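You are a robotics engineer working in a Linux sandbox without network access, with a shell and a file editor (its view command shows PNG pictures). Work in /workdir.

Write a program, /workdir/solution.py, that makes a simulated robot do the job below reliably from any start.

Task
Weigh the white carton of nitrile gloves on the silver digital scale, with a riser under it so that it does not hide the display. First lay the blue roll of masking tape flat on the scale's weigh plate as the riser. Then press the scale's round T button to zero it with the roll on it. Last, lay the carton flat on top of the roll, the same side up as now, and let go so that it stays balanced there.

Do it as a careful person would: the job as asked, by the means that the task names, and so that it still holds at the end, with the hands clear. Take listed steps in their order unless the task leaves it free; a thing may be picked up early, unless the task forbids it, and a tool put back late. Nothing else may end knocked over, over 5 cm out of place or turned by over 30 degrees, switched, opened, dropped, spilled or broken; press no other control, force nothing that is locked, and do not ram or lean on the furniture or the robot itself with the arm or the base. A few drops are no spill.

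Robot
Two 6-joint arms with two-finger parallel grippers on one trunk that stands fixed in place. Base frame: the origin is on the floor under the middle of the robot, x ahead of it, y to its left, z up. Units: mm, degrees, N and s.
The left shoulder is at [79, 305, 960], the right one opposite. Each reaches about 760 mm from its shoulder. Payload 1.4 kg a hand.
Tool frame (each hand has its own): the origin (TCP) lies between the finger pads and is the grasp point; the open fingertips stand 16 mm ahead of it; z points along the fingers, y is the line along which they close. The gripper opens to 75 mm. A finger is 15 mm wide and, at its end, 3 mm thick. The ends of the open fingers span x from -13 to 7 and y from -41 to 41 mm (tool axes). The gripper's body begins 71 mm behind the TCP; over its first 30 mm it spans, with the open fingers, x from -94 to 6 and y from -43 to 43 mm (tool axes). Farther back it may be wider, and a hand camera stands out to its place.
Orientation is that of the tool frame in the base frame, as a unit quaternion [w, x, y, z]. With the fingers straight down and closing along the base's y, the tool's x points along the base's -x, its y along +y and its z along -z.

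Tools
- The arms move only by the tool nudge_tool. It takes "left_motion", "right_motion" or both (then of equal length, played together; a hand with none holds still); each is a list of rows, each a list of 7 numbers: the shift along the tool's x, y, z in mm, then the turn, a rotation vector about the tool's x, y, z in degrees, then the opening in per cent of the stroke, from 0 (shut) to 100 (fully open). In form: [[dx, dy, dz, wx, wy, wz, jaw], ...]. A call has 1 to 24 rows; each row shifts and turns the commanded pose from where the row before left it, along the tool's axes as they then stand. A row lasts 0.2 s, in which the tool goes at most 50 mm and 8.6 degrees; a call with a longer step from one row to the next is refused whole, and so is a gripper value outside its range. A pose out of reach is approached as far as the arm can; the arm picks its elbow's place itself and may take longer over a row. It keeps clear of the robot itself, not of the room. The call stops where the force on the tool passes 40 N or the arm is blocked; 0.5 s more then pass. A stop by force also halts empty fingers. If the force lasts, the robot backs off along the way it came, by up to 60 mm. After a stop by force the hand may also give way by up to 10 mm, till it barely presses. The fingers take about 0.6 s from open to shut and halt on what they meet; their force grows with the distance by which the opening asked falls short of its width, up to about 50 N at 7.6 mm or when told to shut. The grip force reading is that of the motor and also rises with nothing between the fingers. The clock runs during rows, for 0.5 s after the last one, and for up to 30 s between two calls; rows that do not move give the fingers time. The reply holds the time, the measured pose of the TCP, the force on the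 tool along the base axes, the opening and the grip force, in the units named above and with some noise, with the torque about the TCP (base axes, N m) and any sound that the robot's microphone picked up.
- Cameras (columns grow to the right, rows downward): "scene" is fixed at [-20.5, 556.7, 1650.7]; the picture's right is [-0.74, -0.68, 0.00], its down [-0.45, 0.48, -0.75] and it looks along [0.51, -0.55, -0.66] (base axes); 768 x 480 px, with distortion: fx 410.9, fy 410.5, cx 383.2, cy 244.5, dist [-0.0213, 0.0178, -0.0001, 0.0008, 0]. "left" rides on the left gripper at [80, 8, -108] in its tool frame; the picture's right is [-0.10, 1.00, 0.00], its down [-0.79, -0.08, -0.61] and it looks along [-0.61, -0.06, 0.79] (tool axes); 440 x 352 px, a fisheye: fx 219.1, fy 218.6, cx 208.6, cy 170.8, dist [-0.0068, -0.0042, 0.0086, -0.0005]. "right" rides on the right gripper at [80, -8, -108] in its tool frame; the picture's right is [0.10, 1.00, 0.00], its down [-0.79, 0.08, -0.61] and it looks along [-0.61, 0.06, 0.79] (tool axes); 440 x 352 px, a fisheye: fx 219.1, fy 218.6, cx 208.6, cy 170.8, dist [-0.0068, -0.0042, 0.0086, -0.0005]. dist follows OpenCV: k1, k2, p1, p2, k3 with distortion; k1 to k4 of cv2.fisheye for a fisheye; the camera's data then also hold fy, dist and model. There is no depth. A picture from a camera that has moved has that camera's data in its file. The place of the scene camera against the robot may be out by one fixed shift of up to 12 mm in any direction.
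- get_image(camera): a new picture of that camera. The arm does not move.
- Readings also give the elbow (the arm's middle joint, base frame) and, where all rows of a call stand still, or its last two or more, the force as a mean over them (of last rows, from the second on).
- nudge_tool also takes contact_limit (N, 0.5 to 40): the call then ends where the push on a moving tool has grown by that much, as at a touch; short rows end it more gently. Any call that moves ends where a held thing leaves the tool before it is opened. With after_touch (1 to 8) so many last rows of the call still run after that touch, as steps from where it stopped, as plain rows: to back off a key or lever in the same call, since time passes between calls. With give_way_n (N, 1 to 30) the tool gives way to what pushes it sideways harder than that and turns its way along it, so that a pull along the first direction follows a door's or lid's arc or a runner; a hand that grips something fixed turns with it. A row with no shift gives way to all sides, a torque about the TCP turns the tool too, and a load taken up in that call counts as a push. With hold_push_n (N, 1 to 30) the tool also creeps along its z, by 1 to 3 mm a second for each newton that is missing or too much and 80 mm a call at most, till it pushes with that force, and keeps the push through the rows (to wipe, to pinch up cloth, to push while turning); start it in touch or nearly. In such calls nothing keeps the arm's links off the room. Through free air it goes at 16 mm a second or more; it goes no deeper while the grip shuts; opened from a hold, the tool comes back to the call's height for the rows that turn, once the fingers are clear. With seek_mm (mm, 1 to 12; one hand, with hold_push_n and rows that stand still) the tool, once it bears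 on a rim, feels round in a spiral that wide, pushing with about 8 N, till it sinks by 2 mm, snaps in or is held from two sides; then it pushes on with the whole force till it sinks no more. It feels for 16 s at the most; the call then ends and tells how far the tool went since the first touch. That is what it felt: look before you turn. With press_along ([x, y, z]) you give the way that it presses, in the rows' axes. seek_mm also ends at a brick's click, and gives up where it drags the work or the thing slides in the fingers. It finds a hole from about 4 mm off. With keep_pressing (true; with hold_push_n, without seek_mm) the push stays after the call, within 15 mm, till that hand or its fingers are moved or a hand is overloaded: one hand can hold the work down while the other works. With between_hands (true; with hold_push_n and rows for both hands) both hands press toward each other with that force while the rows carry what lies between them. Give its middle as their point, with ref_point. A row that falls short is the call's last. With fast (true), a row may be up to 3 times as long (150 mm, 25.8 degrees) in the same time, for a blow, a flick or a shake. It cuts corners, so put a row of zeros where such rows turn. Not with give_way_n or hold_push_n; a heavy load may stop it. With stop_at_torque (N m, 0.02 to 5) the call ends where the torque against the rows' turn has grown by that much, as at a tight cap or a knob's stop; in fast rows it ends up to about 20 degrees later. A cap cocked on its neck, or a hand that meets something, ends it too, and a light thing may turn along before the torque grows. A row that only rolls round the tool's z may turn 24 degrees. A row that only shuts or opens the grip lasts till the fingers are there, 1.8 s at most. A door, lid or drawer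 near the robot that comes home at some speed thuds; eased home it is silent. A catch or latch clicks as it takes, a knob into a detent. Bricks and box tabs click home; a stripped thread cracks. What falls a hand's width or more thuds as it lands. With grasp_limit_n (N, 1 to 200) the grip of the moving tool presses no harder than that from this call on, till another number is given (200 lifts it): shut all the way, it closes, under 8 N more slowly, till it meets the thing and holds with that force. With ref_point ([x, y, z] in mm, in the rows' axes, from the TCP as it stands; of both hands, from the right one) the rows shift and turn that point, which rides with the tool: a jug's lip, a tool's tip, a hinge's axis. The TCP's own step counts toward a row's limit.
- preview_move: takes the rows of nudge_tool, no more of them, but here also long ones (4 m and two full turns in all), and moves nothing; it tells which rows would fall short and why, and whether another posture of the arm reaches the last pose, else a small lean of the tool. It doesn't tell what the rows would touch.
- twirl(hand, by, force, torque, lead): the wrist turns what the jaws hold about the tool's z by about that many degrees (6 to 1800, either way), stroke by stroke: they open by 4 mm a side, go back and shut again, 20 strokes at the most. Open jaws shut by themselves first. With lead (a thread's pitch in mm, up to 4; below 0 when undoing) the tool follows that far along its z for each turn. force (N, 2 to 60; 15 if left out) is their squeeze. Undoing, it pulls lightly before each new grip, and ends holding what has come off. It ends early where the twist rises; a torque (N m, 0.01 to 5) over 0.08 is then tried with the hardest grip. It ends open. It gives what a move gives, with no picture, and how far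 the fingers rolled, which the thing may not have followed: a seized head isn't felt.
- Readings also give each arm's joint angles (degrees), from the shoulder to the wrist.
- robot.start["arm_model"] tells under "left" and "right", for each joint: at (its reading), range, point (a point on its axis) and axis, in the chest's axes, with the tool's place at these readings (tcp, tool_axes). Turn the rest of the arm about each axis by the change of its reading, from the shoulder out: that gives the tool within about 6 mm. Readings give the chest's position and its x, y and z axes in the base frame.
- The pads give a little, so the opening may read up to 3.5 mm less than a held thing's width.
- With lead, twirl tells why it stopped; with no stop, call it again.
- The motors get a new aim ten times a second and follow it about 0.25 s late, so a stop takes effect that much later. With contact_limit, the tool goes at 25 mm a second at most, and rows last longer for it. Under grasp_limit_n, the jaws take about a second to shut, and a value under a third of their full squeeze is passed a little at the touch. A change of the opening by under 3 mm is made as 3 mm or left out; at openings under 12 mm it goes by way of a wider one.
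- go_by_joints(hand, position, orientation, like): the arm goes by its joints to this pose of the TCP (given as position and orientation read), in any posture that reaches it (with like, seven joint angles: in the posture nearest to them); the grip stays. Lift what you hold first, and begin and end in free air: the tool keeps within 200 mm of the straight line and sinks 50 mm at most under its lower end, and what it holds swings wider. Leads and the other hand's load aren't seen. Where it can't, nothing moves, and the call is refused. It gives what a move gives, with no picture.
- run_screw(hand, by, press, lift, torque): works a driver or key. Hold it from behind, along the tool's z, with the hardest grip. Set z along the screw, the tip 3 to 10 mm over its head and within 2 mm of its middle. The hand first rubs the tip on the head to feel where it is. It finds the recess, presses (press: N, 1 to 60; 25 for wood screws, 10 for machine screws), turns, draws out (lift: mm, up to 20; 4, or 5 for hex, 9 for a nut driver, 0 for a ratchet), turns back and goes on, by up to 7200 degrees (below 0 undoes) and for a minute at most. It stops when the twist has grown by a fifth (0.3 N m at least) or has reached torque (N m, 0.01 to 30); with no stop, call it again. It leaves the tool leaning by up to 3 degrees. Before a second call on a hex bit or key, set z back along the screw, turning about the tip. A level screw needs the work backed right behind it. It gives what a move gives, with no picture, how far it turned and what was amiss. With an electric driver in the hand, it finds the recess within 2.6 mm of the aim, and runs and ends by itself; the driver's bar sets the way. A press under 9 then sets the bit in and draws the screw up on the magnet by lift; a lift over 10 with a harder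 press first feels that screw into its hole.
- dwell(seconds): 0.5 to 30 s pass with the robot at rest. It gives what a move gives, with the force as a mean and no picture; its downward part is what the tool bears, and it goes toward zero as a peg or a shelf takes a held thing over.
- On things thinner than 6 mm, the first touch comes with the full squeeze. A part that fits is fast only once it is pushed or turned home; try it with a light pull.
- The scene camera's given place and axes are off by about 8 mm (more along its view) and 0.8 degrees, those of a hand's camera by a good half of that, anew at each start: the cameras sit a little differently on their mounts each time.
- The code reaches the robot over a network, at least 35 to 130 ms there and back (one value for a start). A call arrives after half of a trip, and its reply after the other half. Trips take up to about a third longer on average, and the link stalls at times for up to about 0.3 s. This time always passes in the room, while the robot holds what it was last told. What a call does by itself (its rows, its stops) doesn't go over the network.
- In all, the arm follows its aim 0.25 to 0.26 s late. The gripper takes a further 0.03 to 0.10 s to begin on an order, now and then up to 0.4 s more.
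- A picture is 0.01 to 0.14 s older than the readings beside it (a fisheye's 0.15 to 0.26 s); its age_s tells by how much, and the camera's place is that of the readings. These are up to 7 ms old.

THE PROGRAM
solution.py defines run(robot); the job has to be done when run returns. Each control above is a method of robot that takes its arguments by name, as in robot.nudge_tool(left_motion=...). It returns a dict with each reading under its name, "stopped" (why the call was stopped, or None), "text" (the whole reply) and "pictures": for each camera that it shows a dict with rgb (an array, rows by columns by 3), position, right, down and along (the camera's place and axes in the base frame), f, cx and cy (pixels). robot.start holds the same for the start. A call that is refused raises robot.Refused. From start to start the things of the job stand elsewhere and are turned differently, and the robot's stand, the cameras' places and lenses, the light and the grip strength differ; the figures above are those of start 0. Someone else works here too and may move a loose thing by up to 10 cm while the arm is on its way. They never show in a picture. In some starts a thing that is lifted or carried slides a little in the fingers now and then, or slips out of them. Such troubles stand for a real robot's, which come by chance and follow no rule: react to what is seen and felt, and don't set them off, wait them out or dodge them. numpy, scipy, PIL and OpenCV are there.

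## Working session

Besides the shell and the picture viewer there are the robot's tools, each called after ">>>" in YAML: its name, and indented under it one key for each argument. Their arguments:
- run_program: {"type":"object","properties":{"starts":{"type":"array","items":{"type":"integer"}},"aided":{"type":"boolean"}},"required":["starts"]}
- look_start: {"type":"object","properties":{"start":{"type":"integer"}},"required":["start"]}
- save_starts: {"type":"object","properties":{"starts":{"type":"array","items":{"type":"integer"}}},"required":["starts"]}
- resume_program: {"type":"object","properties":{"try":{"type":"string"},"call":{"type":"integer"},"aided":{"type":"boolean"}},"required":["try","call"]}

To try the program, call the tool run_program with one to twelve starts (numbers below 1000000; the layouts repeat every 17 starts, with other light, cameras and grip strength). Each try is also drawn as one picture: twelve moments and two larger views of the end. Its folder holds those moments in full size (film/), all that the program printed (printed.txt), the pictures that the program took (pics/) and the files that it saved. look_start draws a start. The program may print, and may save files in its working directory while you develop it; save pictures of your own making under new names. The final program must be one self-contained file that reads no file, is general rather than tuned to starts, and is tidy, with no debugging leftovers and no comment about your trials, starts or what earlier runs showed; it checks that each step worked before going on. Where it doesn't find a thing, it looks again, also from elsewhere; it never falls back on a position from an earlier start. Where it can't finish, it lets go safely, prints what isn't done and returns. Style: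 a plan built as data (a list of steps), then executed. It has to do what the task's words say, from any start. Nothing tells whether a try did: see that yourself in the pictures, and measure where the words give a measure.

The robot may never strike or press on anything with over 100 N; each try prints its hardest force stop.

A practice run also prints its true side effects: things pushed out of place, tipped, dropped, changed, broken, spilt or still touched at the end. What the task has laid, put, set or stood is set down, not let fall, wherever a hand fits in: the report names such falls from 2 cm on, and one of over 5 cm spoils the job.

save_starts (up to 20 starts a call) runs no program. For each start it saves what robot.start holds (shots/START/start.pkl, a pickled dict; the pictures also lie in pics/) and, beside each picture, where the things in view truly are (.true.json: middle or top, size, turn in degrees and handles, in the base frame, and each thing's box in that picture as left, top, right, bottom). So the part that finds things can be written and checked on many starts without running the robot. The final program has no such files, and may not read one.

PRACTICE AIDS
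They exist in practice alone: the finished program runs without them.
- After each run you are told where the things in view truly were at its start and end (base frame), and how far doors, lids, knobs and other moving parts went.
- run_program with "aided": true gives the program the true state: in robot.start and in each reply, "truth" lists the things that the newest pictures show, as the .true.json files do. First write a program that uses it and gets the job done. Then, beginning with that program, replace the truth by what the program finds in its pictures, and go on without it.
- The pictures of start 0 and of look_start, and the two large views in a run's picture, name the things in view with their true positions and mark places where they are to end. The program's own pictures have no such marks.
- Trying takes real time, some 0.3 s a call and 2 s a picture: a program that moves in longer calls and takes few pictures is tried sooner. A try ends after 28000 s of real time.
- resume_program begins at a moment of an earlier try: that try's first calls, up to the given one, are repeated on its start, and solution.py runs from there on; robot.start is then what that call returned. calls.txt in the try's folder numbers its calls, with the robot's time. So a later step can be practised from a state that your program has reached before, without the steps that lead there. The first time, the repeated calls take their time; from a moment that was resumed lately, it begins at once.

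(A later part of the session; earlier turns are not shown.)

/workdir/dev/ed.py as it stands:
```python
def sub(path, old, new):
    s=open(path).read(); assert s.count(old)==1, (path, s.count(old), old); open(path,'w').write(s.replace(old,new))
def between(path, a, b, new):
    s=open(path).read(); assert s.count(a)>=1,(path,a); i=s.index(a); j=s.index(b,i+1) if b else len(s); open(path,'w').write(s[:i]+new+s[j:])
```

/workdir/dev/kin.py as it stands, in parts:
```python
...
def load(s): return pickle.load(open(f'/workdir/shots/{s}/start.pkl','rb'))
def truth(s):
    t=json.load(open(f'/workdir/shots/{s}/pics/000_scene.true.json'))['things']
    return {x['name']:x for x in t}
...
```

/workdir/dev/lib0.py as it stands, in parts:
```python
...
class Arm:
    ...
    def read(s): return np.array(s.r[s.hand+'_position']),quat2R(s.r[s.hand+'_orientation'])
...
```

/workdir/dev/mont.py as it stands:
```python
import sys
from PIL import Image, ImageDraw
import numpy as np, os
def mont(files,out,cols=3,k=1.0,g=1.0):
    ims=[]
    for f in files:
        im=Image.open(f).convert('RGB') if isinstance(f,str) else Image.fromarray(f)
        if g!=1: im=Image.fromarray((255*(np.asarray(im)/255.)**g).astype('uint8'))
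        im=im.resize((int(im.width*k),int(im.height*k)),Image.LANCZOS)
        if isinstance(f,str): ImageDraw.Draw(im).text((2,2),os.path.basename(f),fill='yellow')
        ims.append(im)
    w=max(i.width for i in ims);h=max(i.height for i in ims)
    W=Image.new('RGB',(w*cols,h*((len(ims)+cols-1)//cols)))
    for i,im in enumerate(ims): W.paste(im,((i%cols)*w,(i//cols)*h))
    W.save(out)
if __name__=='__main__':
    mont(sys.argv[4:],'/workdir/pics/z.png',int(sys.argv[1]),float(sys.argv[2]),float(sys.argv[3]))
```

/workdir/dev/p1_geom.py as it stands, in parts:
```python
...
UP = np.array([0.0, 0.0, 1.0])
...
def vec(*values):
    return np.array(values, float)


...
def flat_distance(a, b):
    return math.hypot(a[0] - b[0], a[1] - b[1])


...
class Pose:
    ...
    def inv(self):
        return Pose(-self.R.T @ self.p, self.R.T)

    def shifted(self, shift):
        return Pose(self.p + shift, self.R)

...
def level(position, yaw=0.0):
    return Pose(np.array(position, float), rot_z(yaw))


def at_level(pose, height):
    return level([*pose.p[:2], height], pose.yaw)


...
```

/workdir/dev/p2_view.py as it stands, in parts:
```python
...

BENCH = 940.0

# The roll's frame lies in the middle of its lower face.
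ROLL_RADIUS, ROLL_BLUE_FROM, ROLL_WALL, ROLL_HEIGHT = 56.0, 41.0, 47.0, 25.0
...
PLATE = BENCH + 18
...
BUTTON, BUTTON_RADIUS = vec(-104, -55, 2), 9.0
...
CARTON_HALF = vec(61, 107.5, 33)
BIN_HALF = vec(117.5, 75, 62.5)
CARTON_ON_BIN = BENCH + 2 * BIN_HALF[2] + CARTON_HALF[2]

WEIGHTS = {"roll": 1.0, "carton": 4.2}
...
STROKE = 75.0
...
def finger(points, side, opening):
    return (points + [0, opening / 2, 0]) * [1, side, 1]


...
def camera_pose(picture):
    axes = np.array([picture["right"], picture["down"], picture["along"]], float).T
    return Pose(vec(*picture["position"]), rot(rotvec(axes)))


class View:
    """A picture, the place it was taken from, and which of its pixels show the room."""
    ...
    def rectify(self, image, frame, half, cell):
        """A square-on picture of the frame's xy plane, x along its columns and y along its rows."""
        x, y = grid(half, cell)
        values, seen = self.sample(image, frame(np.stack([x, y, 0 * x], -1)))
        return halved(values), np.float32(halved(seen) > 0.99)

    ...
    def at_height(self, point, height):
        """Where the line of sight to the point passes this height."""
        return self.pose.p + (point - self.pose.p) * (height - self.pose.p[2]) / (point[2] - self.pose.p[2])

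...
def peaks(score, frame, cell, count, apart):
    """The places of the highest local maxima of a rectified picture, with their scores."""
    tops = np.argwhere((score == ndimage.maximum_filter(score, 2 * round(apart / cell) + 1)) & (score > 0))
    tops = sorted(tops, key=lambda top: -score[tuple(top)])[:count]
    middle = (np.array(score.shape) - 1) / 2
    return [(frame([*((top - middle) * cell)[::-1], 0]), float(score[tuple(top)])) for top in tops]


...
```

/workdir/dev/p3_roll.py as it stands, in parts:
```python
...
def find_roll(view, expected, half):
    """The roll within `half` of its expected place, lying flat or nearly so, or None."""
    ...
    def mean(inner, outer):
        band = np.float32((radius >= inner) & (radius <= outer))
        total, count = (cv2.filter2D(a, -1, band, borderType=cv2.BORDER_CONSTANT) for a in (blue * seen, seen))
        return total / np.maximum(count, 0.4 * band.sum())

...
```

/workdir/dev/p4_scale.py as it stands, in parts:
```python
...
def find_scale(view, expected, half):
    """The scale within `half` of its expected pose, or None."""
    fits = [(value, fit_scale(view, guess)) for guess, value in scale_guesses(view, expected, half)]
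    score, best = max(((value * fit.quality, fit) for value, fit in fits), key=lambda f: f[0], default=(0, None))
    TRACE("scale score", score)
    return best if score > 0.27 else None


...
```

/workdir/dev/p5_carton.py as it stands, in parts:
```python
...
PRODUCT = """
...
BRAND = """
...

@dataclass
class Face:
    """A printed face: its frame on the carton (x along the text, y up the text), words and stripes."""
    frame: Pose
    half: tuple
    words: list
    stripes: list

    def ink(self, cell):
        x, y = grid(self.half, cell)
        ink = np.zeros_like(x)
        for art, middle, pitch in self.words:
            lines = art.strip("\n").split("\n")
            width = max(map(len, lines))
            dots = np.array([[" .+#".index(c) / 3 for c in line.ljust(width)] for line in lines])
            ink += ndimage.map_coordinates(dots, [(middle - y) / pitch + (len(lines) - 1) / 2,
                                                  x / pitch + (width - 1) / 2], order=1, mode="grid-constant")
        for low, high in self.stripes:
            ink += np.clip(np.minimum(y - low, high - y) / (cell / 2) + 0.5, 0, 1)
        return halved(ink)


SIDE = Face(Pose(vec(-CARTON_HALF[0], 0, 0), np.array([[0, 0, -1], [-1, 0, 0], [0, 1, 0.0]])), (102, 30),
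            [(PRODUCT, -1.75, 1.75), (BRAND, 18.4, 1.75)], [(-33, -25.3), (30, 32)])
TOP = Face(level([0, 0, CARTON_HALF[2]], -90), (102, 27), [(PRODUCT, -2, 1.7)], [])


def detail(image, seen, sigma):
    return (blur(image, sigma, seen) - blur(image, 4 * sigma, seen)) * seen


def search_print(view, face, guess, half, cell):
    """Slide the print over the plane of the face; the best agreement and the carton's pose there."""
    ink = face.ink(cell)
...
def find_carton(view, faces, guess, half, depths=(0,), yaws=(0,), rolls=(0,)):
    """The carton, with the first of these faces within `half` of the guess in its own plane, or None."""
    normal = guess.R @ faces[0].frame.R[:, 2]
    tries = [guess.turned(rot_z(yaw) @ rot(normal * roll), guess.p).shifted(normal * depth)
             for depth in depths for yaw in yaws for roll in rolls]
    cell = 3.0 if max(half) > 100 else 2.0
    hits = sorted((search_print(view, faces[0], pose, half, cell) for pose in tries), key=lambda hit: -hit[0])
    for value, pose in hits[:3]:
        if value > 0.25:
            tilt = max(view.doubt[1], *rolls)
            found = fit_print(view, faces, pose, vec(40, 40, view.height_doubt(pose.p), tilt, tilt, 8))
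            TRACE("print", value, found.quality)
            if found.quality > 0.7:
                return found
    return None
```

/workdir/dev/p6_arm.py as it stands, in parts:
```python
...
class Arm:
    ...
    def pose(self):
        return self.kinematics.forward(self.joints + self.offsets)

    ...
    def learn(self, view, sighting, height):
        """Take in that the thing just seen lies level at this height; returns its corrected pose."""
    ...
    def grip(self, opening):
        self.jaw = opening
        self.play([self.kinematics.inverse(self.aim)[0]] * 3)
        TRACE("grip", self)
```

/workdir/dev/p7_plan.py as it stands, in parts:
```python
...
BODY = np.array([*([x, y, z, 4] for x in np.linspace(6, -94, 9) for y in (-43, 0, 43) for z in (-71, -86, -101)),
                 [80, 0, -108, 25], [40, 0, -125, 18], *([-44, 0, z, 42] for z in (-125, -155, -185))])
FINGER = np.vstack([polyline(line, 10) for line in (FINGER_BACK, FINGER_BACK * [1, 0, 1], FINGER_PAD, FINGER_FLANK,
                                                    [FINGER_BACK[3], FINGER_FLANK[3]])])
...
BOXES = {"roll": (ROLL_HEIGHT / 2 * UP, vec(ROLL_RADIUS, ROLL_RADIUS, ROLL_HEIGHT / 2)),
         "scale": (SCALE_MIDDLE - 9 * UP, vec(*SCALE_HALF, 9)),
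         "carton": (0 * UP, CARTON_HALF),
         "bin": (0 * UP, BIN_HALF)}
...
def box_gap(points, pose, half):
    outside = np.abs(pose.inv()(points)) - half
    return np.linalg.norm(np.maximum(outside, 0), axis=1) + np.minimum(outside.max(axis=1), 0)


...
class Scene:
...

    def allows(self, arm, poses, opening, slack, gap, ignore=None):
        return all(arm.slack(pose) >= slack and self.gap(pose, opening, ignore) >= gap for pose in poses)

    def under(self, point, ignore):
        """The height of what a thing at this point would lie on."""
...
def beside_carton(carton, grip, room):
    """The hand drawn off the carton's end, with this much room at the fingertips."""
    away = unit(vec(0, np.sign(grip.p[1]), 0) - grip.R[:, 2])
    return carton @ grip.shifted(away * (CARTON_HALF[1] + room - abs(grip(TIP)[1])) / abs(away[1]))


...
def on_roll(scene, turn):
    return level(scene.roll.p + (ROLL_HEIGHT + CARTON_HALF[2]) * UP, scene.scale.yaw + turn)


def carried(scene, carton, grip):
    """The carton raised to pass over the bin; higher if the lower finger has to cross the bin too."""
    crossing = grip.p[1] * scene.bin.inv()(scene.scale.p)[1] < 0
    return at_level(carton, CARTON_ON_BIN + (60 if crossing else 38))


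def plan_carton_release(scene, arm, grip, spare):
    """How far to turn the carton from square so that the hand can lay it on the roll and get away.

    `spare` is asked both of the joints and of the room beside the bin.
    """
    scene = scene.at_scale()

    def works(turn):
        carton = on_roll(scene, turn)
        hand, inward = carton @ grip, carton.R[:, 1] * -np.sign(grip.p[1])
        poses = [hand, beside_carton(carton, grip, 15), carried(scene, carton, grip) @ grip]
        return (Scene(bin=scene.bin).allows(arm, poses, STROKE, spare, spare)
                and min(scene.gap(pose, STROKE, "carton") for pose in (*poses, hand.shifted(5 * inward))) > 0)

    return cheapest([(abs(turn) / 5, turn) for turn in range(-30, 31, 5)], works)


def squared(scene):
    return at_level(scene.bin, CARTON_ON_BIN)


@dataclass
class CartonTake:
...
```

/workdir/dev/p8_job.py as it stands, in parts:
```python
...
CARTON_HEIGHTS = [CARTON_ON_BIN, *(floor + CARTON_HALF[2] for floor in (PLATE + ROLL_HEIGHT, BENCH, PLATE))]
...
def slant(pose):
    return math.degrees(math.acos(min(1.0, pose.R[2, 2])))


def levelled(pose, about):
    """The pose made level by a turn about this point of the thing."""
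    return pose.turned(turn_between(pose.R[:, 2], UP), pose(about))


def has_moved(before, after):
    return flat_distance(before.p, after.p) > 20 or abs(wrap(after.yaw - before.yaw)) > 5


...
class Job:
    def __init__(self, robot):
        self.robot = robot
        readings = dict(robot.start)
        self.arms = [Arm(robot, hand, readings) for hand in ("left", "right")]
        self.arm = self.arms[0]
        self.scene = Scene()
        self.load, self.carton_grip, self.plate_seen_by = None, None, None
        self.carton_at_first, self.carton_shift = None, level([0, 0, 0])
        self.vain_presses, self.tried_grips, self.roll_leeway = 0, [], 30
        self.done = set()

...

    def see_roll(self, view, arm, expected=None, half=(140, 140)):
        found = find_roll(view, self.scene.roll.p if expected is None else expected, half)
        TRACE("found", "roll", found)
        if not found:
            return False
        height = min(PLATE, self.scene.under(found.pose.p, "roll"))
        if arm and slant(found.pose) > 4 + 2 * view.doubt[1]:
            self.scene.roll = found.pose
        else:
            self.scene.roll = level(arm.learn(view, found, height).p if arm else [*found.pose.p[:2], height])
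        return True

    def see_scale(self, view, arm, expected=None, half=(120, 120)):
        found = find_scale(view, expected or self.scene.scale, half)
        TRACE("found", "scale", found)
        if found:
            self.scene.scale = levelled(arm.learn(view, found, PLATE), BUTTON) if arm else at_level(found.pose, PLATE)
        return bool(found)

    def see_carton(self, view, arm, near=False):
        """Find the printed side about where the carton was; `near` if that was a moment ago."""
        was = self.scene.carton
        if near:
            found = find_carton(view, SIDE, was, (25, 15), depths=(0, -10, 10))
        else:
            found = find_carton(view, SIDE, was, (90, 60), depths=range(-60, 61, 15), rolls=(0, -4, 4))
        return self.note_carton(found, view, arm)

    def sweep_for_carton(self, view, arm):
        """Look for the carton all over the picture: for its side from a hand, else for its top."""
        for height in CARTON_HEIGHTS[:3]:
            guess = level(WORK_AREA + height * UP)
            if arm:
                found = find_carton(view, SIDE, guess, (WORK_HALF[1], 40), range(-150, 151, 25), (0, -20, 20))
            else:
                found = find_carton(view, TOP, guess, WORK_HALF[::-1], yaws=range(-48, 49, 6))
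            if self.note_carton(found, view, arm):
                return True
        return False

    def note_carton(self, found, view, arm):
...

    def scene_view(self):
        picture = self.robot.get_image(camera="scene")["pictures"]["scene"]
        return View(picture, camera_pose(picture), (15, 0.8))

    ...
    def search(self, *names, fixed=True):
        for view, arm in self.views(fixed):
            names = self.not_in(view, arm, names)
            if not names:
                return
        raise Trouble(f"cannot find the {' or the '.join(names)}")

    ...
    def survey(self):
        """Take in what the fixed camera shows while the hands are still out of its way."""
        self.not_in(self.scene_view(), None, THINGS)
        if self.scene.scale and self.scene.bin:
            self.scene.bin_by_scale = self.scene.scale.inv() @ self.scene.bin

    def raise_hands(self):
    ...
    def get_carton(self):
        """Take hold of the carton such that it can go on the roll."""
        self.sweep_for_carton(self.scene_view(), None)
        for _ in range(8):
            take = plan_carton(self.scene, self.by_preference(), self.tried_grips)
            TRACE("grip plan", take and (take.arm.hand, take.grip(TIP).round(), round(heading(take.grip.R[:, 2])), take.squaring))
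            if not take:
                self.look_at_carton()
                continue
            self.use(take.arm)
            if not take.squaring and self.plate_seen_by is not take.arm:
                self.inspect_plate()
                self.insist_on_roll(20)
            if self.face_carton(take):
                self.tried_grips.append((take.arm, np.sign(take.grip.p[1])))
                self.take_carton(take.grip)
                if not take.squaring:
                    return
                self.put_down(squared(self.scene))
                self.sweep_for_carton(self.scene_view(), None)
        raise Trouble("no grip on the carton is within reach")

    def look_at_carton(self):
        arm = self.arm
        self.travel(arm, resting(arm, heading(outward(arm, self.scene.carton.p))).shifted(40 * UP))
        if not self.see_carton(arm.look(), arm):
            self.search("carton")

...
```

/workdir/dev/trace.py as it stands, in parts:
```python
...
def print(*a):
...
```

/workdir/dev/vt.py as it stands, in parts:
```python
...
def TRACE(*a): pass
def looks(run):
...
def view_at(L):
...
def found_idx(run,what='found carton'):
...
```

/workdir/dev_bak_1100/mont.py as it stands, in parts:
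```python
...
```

View /tmp/a.png

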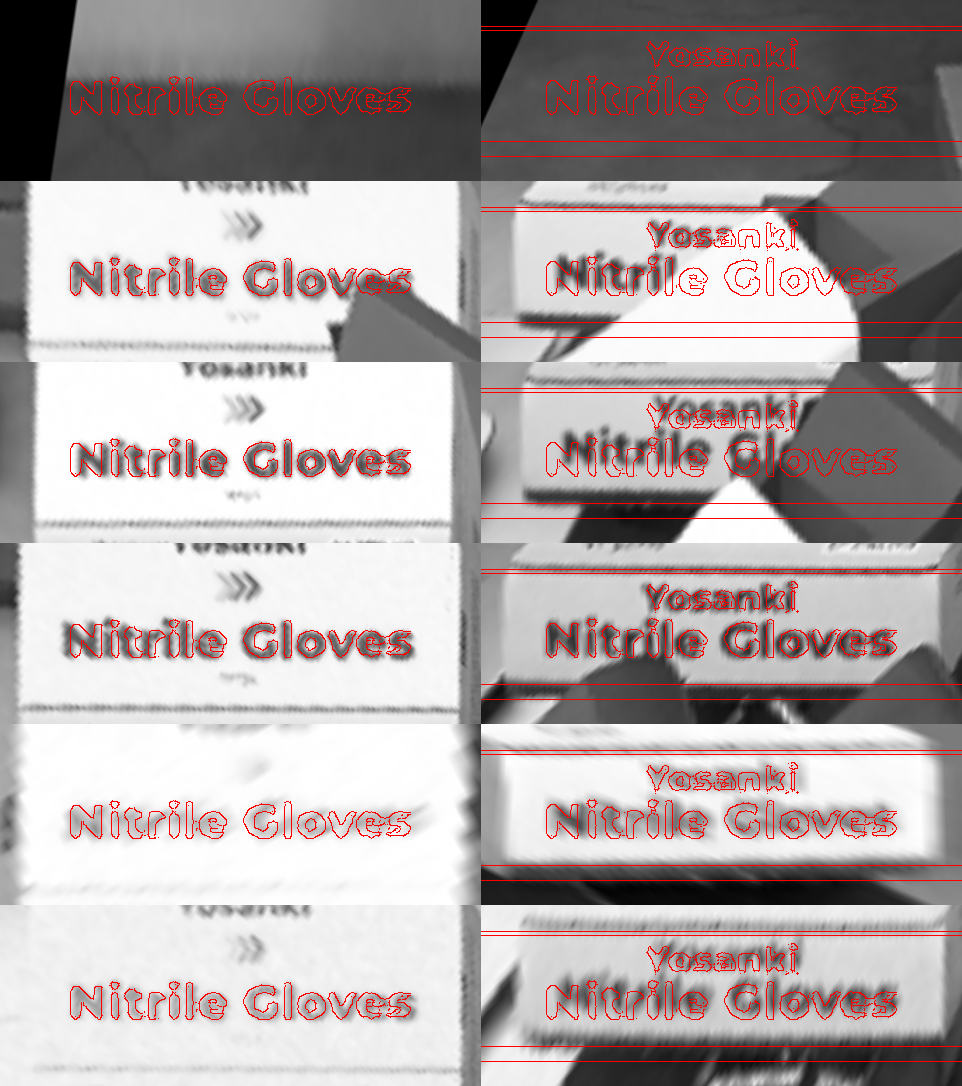

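```bash
cd /workdir/dev; cat > fw.py <<'E'
from vt import *
import multiprocessing as mp
cv2.setNumThreads(1)
WORK_AREA, WORK_HALF = vec(620, 0, 0), (300, 560)
def smap(image,seen,ink,floor):
    def slide(a, b): return np.maximum(cv2.matchTemplate(a, b, cv2.TM_CCORR), 1e-6)
    share = slide(seen, ink ** 2) / np.sum(ink ** 2)
    energy = slide(image ** 2, np.ones_like(ink)) + floor * ink.size
    return slide(image, ink) / np.sqrt(energy * np.sum(ink ** 2) * np.maximum(share, 0.5))
def one(s):
    st=load(s);pic=st['pictures']['scene'];v=View(pic,camera_pose(pic),(15,.8));T=truth(s)
    c=vec(*T['box of nitrile gloves']['centre']);cell=3.;res={}
    for yaw in (0,-24,30):
        g=level(WORK_AREA+CARTON_ON_BIN*UP,yaw);frame=g@TOP.frame
        im,seen=v.rectify(v.red,frame,vec(*WORK_HALF[::-1])+TOP.half,cell);ink=TOP.ink(cell)
        d=detail(im,seen,1);k=detail(-ink,np.ones_like(ink),1)
        def along(a,n): return a-cv2.GaussianBlur(a,(0,1),n)
        V=dict(old=smap(d,seen,k,4),rowmean=smap(d,seen,k-k.mean(1,keepdims=True),4),both=smap(along(d,8),seen,along(k,8),1),both4=smap(along(d,4),seen,along(k,4),1))
        for n,sc in V.items():
            for p,val in peaks(sc,frame,cell,6,30):
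                t=flat_distance(p,c)<55 and yaw==0
                if t or flat_distance(p,c)>55: res[n,t]=max(res.get((n,t),0),val)
    return s,res
if __name__=='__main__':
    with mp.Pool(2) as P: R=P.map(one,range(97))
    for n in('old','rowmean','both','both4'):
        t=np.array([r.get((n,True),0) for s,r in R]);f=np.array([r.get((n,False),0) for s,r in R]);o=np.argsort(t-f)[:6]
        print(n,'true',np.percentile(t,[0,5,50]).round(2),'false',np.percentile(f,[50,95,100]).round(2),[(int(i),round(t[i],2),round(f[i],2)) for i in o])
E
time timeout 500 python3 fw.py | sed 's/np.float64//g'
cat > fp.py <<'E'
from vt import *
# lettering size against the carton's end edge, in near hand pictures
ims=[]
for run in ('025_start58','025_start60','025_start61','025_start66'):
    L=looks(run);F=[(i,p) for i,p in found_idx(run) if p is not None]
    for i,p in F[1:2]+F[-1:]:
        v=view_at(L[i]);im=v.rectify(v.red,p@SIDE.frame,(125,42),0.25)[0][::-1];o=np.dstack([im]*3).astype('uint8')
        for x in(-107.5,107.5): o[:,int(round((x+125)*4)),1:]=0
        for y in(-33,33): o[int(round((y+42)*4)),:,1:]=0
        ims.append(cv2.resize(o,None,fx=.7,fy=.7,interpolation=cv2.INTER_AREA))
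cv2.imwrite('/tmp/a.png',np.vstack([np.hstack(ims[i:i+2]) for i in range(0,8,2)])[...,::-1])
E
python3 fp.py
```

```text
old true [0.64 0.76 0.86] false [0.66 0.75 0.79] [(92, (0.65), (0.69)), (62, (0.64), (0.67)), (96, (0.69), (0.67)), (76, (0.84), (0.79)), (42, (0.73), (0.68)), (84, (0.71), (0.65))]
rowmean true [0.   0.4  0.49] false [0.42 0.59 0.6 ] [(92, (0.0), (0.4)), (94, (0.48), (0.59)), (90, (0.5), (0.6)), (58, (0.48), (0.59)), (53, (0.49), (0.58)), (37, (0.51), (0.6))]
both true [0.   0.52 0.67] false [0.44 0.6  0.66] [(92, (0.0), (0.42)), (62, (0.41), (0.44)), (94, (0.67), (0.65)), (90, (0.68), (0.66)), (96, (0.47), (0.45)), (52, (0.5), (0.45))]
both4 true [0.   0.44 0.65] false [0.41 0.52 0.63] [(92, (0.0), (0.39)), (62, (0.37), (0.39)), (90, (0.66), (0.63)), (96, (0.43), (0.39)), (52, (0.43), (0.39)), (84, (0.43), (0.38))]
real	0m13.637s
user	0m21.218s
sys	0m4.552s
```

View /tmp/a.png

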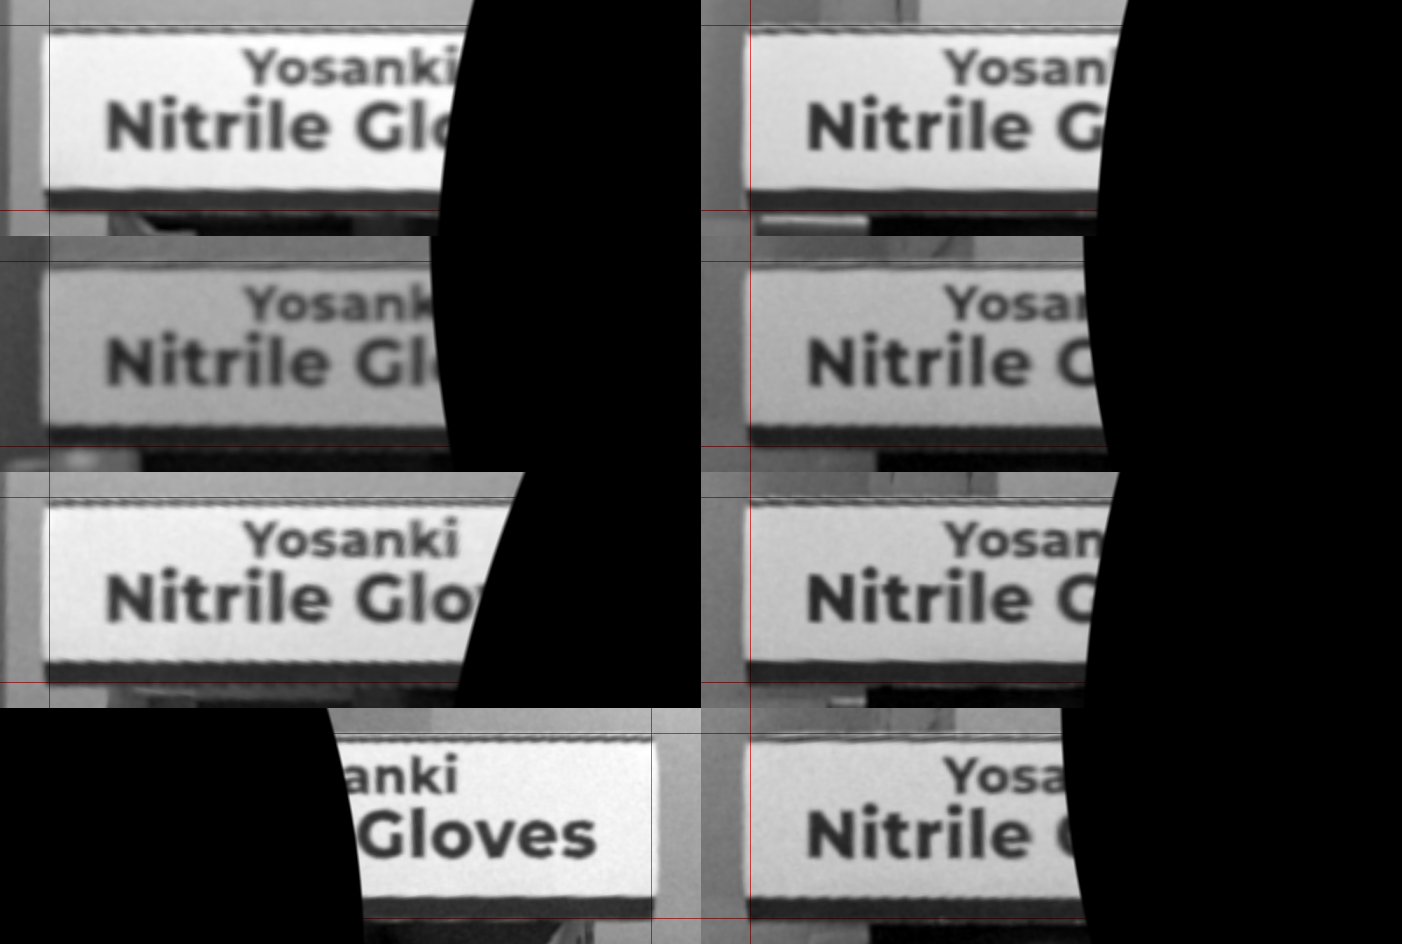

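```bash
cd /workdir/dev; grep -h "print \[" /workdir/runs/02[2-5]*/trace.txt | tr -d '[]' | awk '$3>0.68 && $3<0.84{printf "%s/%s ",$2,$3}'; echo; cp ../dev_bak_1100/p5_carton.py p5_carton.py; python3 - <<'E'
from ed import *
sub('p5_carton.py','''[(PRODUCT, -1.75, 1.75), (BRAND, 18.4, 1.75)], [(-33, -25.3), (30, 32)])''','''[(PRODUCT, -1.7, 1.71), (BRAND, 18, 1.71)], [(-33, -24.7), (29.3, 31.3)])''')
sub('p5_carton.py','found.quality > 0.7:','found.quality > 0.78:')
open('p5_carton.py','a').write('''

def sweep_for_side(view, height):
    return find_carton(view, SIDE, level(WORK_AREA + height * UP), (WORK_HALF[1], 40), range(-150, 151, 25),
                       (0, -20, 20))


def sweep_for_top(view, height):
    return find_carton(view, TOP, level(WORK_AREA + height * UP), WORK_HALF[::-1], yaws=range(-48, 49, 6))
''')
sub('p8_job.py','''WORK_AREA, WORK_HALF = vec(620, 0, 0), (300, 560)
''','')
sub('p1_geom.py','''BENCH = 940.0
''','''BENCH = 940.0
WORK_AREA, WORK_HALF = vec(620, 0, 0), (300, 560)  # the part of the bench that the arms can work on
''')
sub('p1_geom.py','''CARTON_ON_BIN = BENCH + 2 * BIN_HALF[2] + CARTON_HALF[2]
''','''BIN_MIDDLE = BENCH + BIN_HALF[2]
CARTON_ON_BIN = BIN_MIDDLE + BIN_HALF[2] + CARTON_HALF[2]
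''')
between('p7_plan.py','@dataclass\nclass Scene','    def allows','''@dataclass
class Scene:
    """Where the things were last seen, and where the fixed camera has the scale and the bin."""
    roll: Pose = None
    scale: Pose = None
    carton: Pose = None
    bin: Pose = None
    fixed_scale: Pose = None
    fixed_bin: Pose = None

    def at_scale(self):
        """For planning at the scale: things at their known heights, and the bin placed from the scale.

        The fixed camera tells their distance better than a hand does that sees them from different postures.
        """
        scene = Scene(at_level(self.roll, PLATE), at_level(self.scale, PLATE), bin=self.bin)
        if self.fixed_scale and self.fixed_bin:
            placed = scene.scale @ self.fixed_scale.inv() @ self.fixed_bin
            scene.bin = placed if flat_distance(placed.p, self.bin.p) < 65 else self.bin
        return scene

    def gaps(self, hand, opening):
        """The room between the hand and the bench, and each thing on it."""
        fingers = np.vstack([finger(FINGER, side, opening) for side in (-1, 1)])
        points, radii = hand(np.vstack([BODY[:, :3], fingers])), np.r_[BODY[:, 3], np.zeros(len(fingers))]
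        gaps = {name: box_gap(points, getattr(self, name) @ level(middle), half)
                for name, (middle, half) in BOXES.items() if getattr(self, name)}
        return {name: np.min(gap - radii) for name, gap in {**gaps, "bench": points[:, 2] - BENCH}.items()}

    def gap(self, hand, opening, ignore=None):
        return min(gap for name, gap in self.gaps(hand, opening).items() if name != ignore)

''')
between('p7_plan.py','def plan_carton_release','def squared','''def plan_carton_release(scene, arm, grip, spare):
    """The cost, and how far to turn the carton from square, for the hand to lay it on the roll and get away.

    At least `spare` is asked both of the joints and of the room beside the bin, and more is better.
    """
    scene, best = scene.at_scale(), (math.inf, None)
    for turn in sorted(range(-30, 31, 5), key=abs):
        if abs(turn) / 5 >= best[0]:
            break
        carton = on_roll(scene, turn)
        hand, inward = carton @ grip, carton.R[:, 1] * -np.sign(grip.p[1])
        poses = [hand, beside_carton(carton, grip, 15)]
        slack = arm.slack(*poses, carried(scene, carton, grip) @ grip)
        if slack >= spare and min(scene.gap(pose, STROKE) for pose in (*poses, hand.shifted(5 * inward))) > 0:
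            room = min(scene.gaps(pose, STROKE)["bin"] for pose in poses)
            cost = abs(turn) / 5 + max(0, 25 - room) / 2 + max(0, 10 - slack) / 3
            if room >= spare and cost < best[0]:
                best = (cost, turn)
    return best


''')
between('p8_job.py','    def see_roll','    def scene_view','''    def see_roll(self, view, arm, expected=None, half=(140, 140)):
        found = find_roll(view, self.scene.roll.p if expected is None else expected, half)
        TRACE("found", "roll", found)
        if not found:
            return False
        height = min(PLATE, self.scene.under(found.pose.p, "roll"))
        if not arm:
            self.scene.roll = level(view.at_height(found.pose.p, height))
        elif slant(found.pose) < 4 + 2 * view.doubt[1]:
            self.scene.roll = level(arm.learn(view, found, height).p)
        else:
            self.scene.roll = found.pose
        return True

    def see_scale(self, view, arm, expected=None, half=(120, 120)):
        found = find_scale(view, expected or self.scene.scale, half)
        TRACE("found", "scale", found)
        if found and arm:
            self.scene.scale = levelled(arm.learn(view, found, PLATE), BUTTON)
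        elif found:
            self.scene.scale = self.scene.fixed_scale = level(view.at_height(found.pose.p, PLATE), found.pose.yaw)
        return bool(found)

    def see_carton(self, view, arm, near=False):
        """Find the printed side about where the carton was; `near` if that was a moment ago."""
        was = self.scene.carton
        if near:
            found = find_carton(view, SIDE, was, (25, 15), depths=(0, -10, 10))
        else:
            found = find_carton(view, SIDE, was, (90, 60), depths=range(-60, 61, 15), rolls=(0, -4, 4))
        return self.note_carton(found, view, arm)

    def sweep_for_carton(self, view, arm):
        if not arm:
            return self.track_carton(view)
        return any(self.note_carton(sweep_for_side(view, height), view, arm) for height in CARTON_HEIGHTS[:3])

    def note_carton(self, found, view, arm):
        """Note where a hand has found the carton; if that lies level, the arm learns from it."""
        TRACE("found", "carton", found)
        if found and slant(found.pose) < 4 + 2 * view.doubt[1]:
            self.locate_carton(levelled(arm.learn(view, found, carton_height(found.pose)), SIDE.frame.p))
        elif found:
            self.locate_carton(found.pose)
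        return bool(found)

    def track_carton(self, view):
        """Find the carton on the bin with the fixed camera, and how it has shifted from its first, square place."""
        scene, was = self.scene, self.carton_shift
        found = sweep_for_top(view, CARTON_ON_BIN) or sweep_for_side(view, CARTON_ON_BIN)
        TRACE("found", "fixedcarton", found)
        if not found or carton_height(found.pose) != CARTON_ON_BIN:
            return False
        carton = level(view.at_height(found.pose.p, CARTON_ON_BIN), found.pose.yaw)
        scene.fixed_bin = scene.fixed_bin or at_level(carton, BIN_MIDDLE)
        self.carton_shift = scene.fixed_bin.inv() @ at_level(carton, BIN_MIDDLE)
        TRACE("shift", self.carton_shift.p, self.carton_shift.yaw)
        if not scene.carton or has_moved(was, self.carton_shift):
            self.locate_carton(carton)
        return True

    def locate_carton(self, carton):
        self.scene.carton = carton
        if carton_height(carton) == CARTON_ON_BIN or not self.scene.bin:
            self.scene.bin = at_level(carton, BIN_MIDDLE) @ self.carton_shift.inv()

''')
sub('p8_job.py','''def has_moved(before''','''def carton_height(pose):
    return min(CARTON_HEIGHTS, key=lambda height: abs(height - pose.p[2]))


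def has_moved(before''')
sub('p8_job.py','''        self.carton_at_first, self.carton_shift = None, level([0, 0, 0])
''','''        self.carton_shift = level([0, 0, 0])
''')
sub('p8_job.py','''        if self.scene.scale and self.scene.bin:
            self.scene.bin_by_scale = self.scene.scale.inv() @ self.scene.bin
''','')
s=open('p8_job.py').read()
s=s.replace('self.sweep_for_carton(self.scene_view(), None)','self.track_carton(self.scene_view())').replace('self.search("carton")','self.search("carton", fixed=False)')
open('p8_job.py','w').write(s)
E
cat > fv.py <<'E'
from vt import *
import multiprocessing as mp
cv2.setNumThreads(1)
def one(s):
    st=load(s);pic=st['pictures']['scene'];v=View(pic,camera_pose(pic),(15,.8));T=truth(s)
    c=vec(*T['box of nitrile gloves']['centre']);t=time.time()
    a=sweep_for_top(v,CARTON_ON_BIN);b=sweep_for_side(v,CARTON_ON_BIN)
    return s,[f and np.r_[v.at_height(f.pose.p,1098)[:2]-c[:2],f.pose.p[2]-1098,f.pose.yaw,f.quality] for f in(a,b)],time.time()-t
if __name__=='__main__':
    with mp.Pool(2) as P: R=P.map(one,range(40,97))
    for k in(0,1):
        E=np.array([r[1][k] for r in R if r[1][k] is not None]);print('none',[r[0] for r in R if r[1][k] is None],E.mean(0).round(2),E.std(0).round(2),np.abs(E).max(0).round(1),E[:,4].min())
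    E=np.array([r[1][1]-r[1][0] for r in R if r[1][0] is not None and r[1][1] is not None]);print(E.mean(0).round(1),np.abs(E).max(0).round(1),np.mean([r[2] for r in R]))
E
time timeout 500 python3 fv.py
```

```text
0.73/0.74 0.73/0.75 0.72/0.73 0.73/0.74 0.73/0.77 0.65/0.69 0.73/0.74 0.33/0.69 0.73/0.75 0.35/0.7 0.73/0.73 0.73/0.73 0.73/0.76 0.73/0.74 0.34/0.69 0.34/0.69 0.68/0.69 0.73/0.74 0.72/0.75 0.35/0.7 0.73/0.73 0.36/0.74 0.78/0.69 0.73/0.75 0.36/0.69 0.73/0.83 0.33/0.73 0.73/0.74 0.38/0.77 0.46/0.74 0.73/0.73 0.73/0.74 0.73/0.73 0.73/0.76 0.73/0.73 0.73/0.73 0.73/0.75 0.73/0.73 0.73/0.72 0.33/0.69 0.73/0.74 0.34/0.7 0.34/0.7 0.33/0.69 0.73/0.73 0.35/0.72 0.73/0.73 0.34/0.69 0.73/0.76 0.73/0.82 0.32/0.7 0.73/0.81 0.38/0.69 0.73/0.75 0.73/0.81 0.73/0.74 0.36/0.72 0.63/0.7 Traceback (most recent call last):
  File "<stdin>", line 16, in <module>
  File "/workdir/dev/ed.py", line 2, in sub
    s=open(path).read(); assert s.count(old)==1, (path, s.count(old), old); open(path,'w').write(s.replace(old,new))
                                ^^^^^^^^^^^^^^^
AssertionError: ('p1_geom.py', 0, 'BENCH = 940.0\n')
multiprocessing.pool.RemoteTraceback: 
"""
Traceback (most recent call last):
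  File "/workdir/dev/fv.py", line 7, in one
    a=sweep_for_top(v,CARTON_ON_BIN);b=sweep_for_side(v,CARTON_ON_BIN)
  File "parts", line 614, in sweep_for_top
NameError: name 'WORK_AREA' is not defined
"""

The above exception was the direct cause of the following exception:

Traceback (most recent call last):
  File "/workdir/dev/fv.py", line 10, in <module>
    with mp.Pool(2) as P: R=P.map(one,range(40,97))
                            ~~~~~^^^^^^^^^^^^^^^^^^
NameError: name 'WORK_AREA' is not defined

real	0m0.691s
user	0m0.842s
sys	0m0.100s
```

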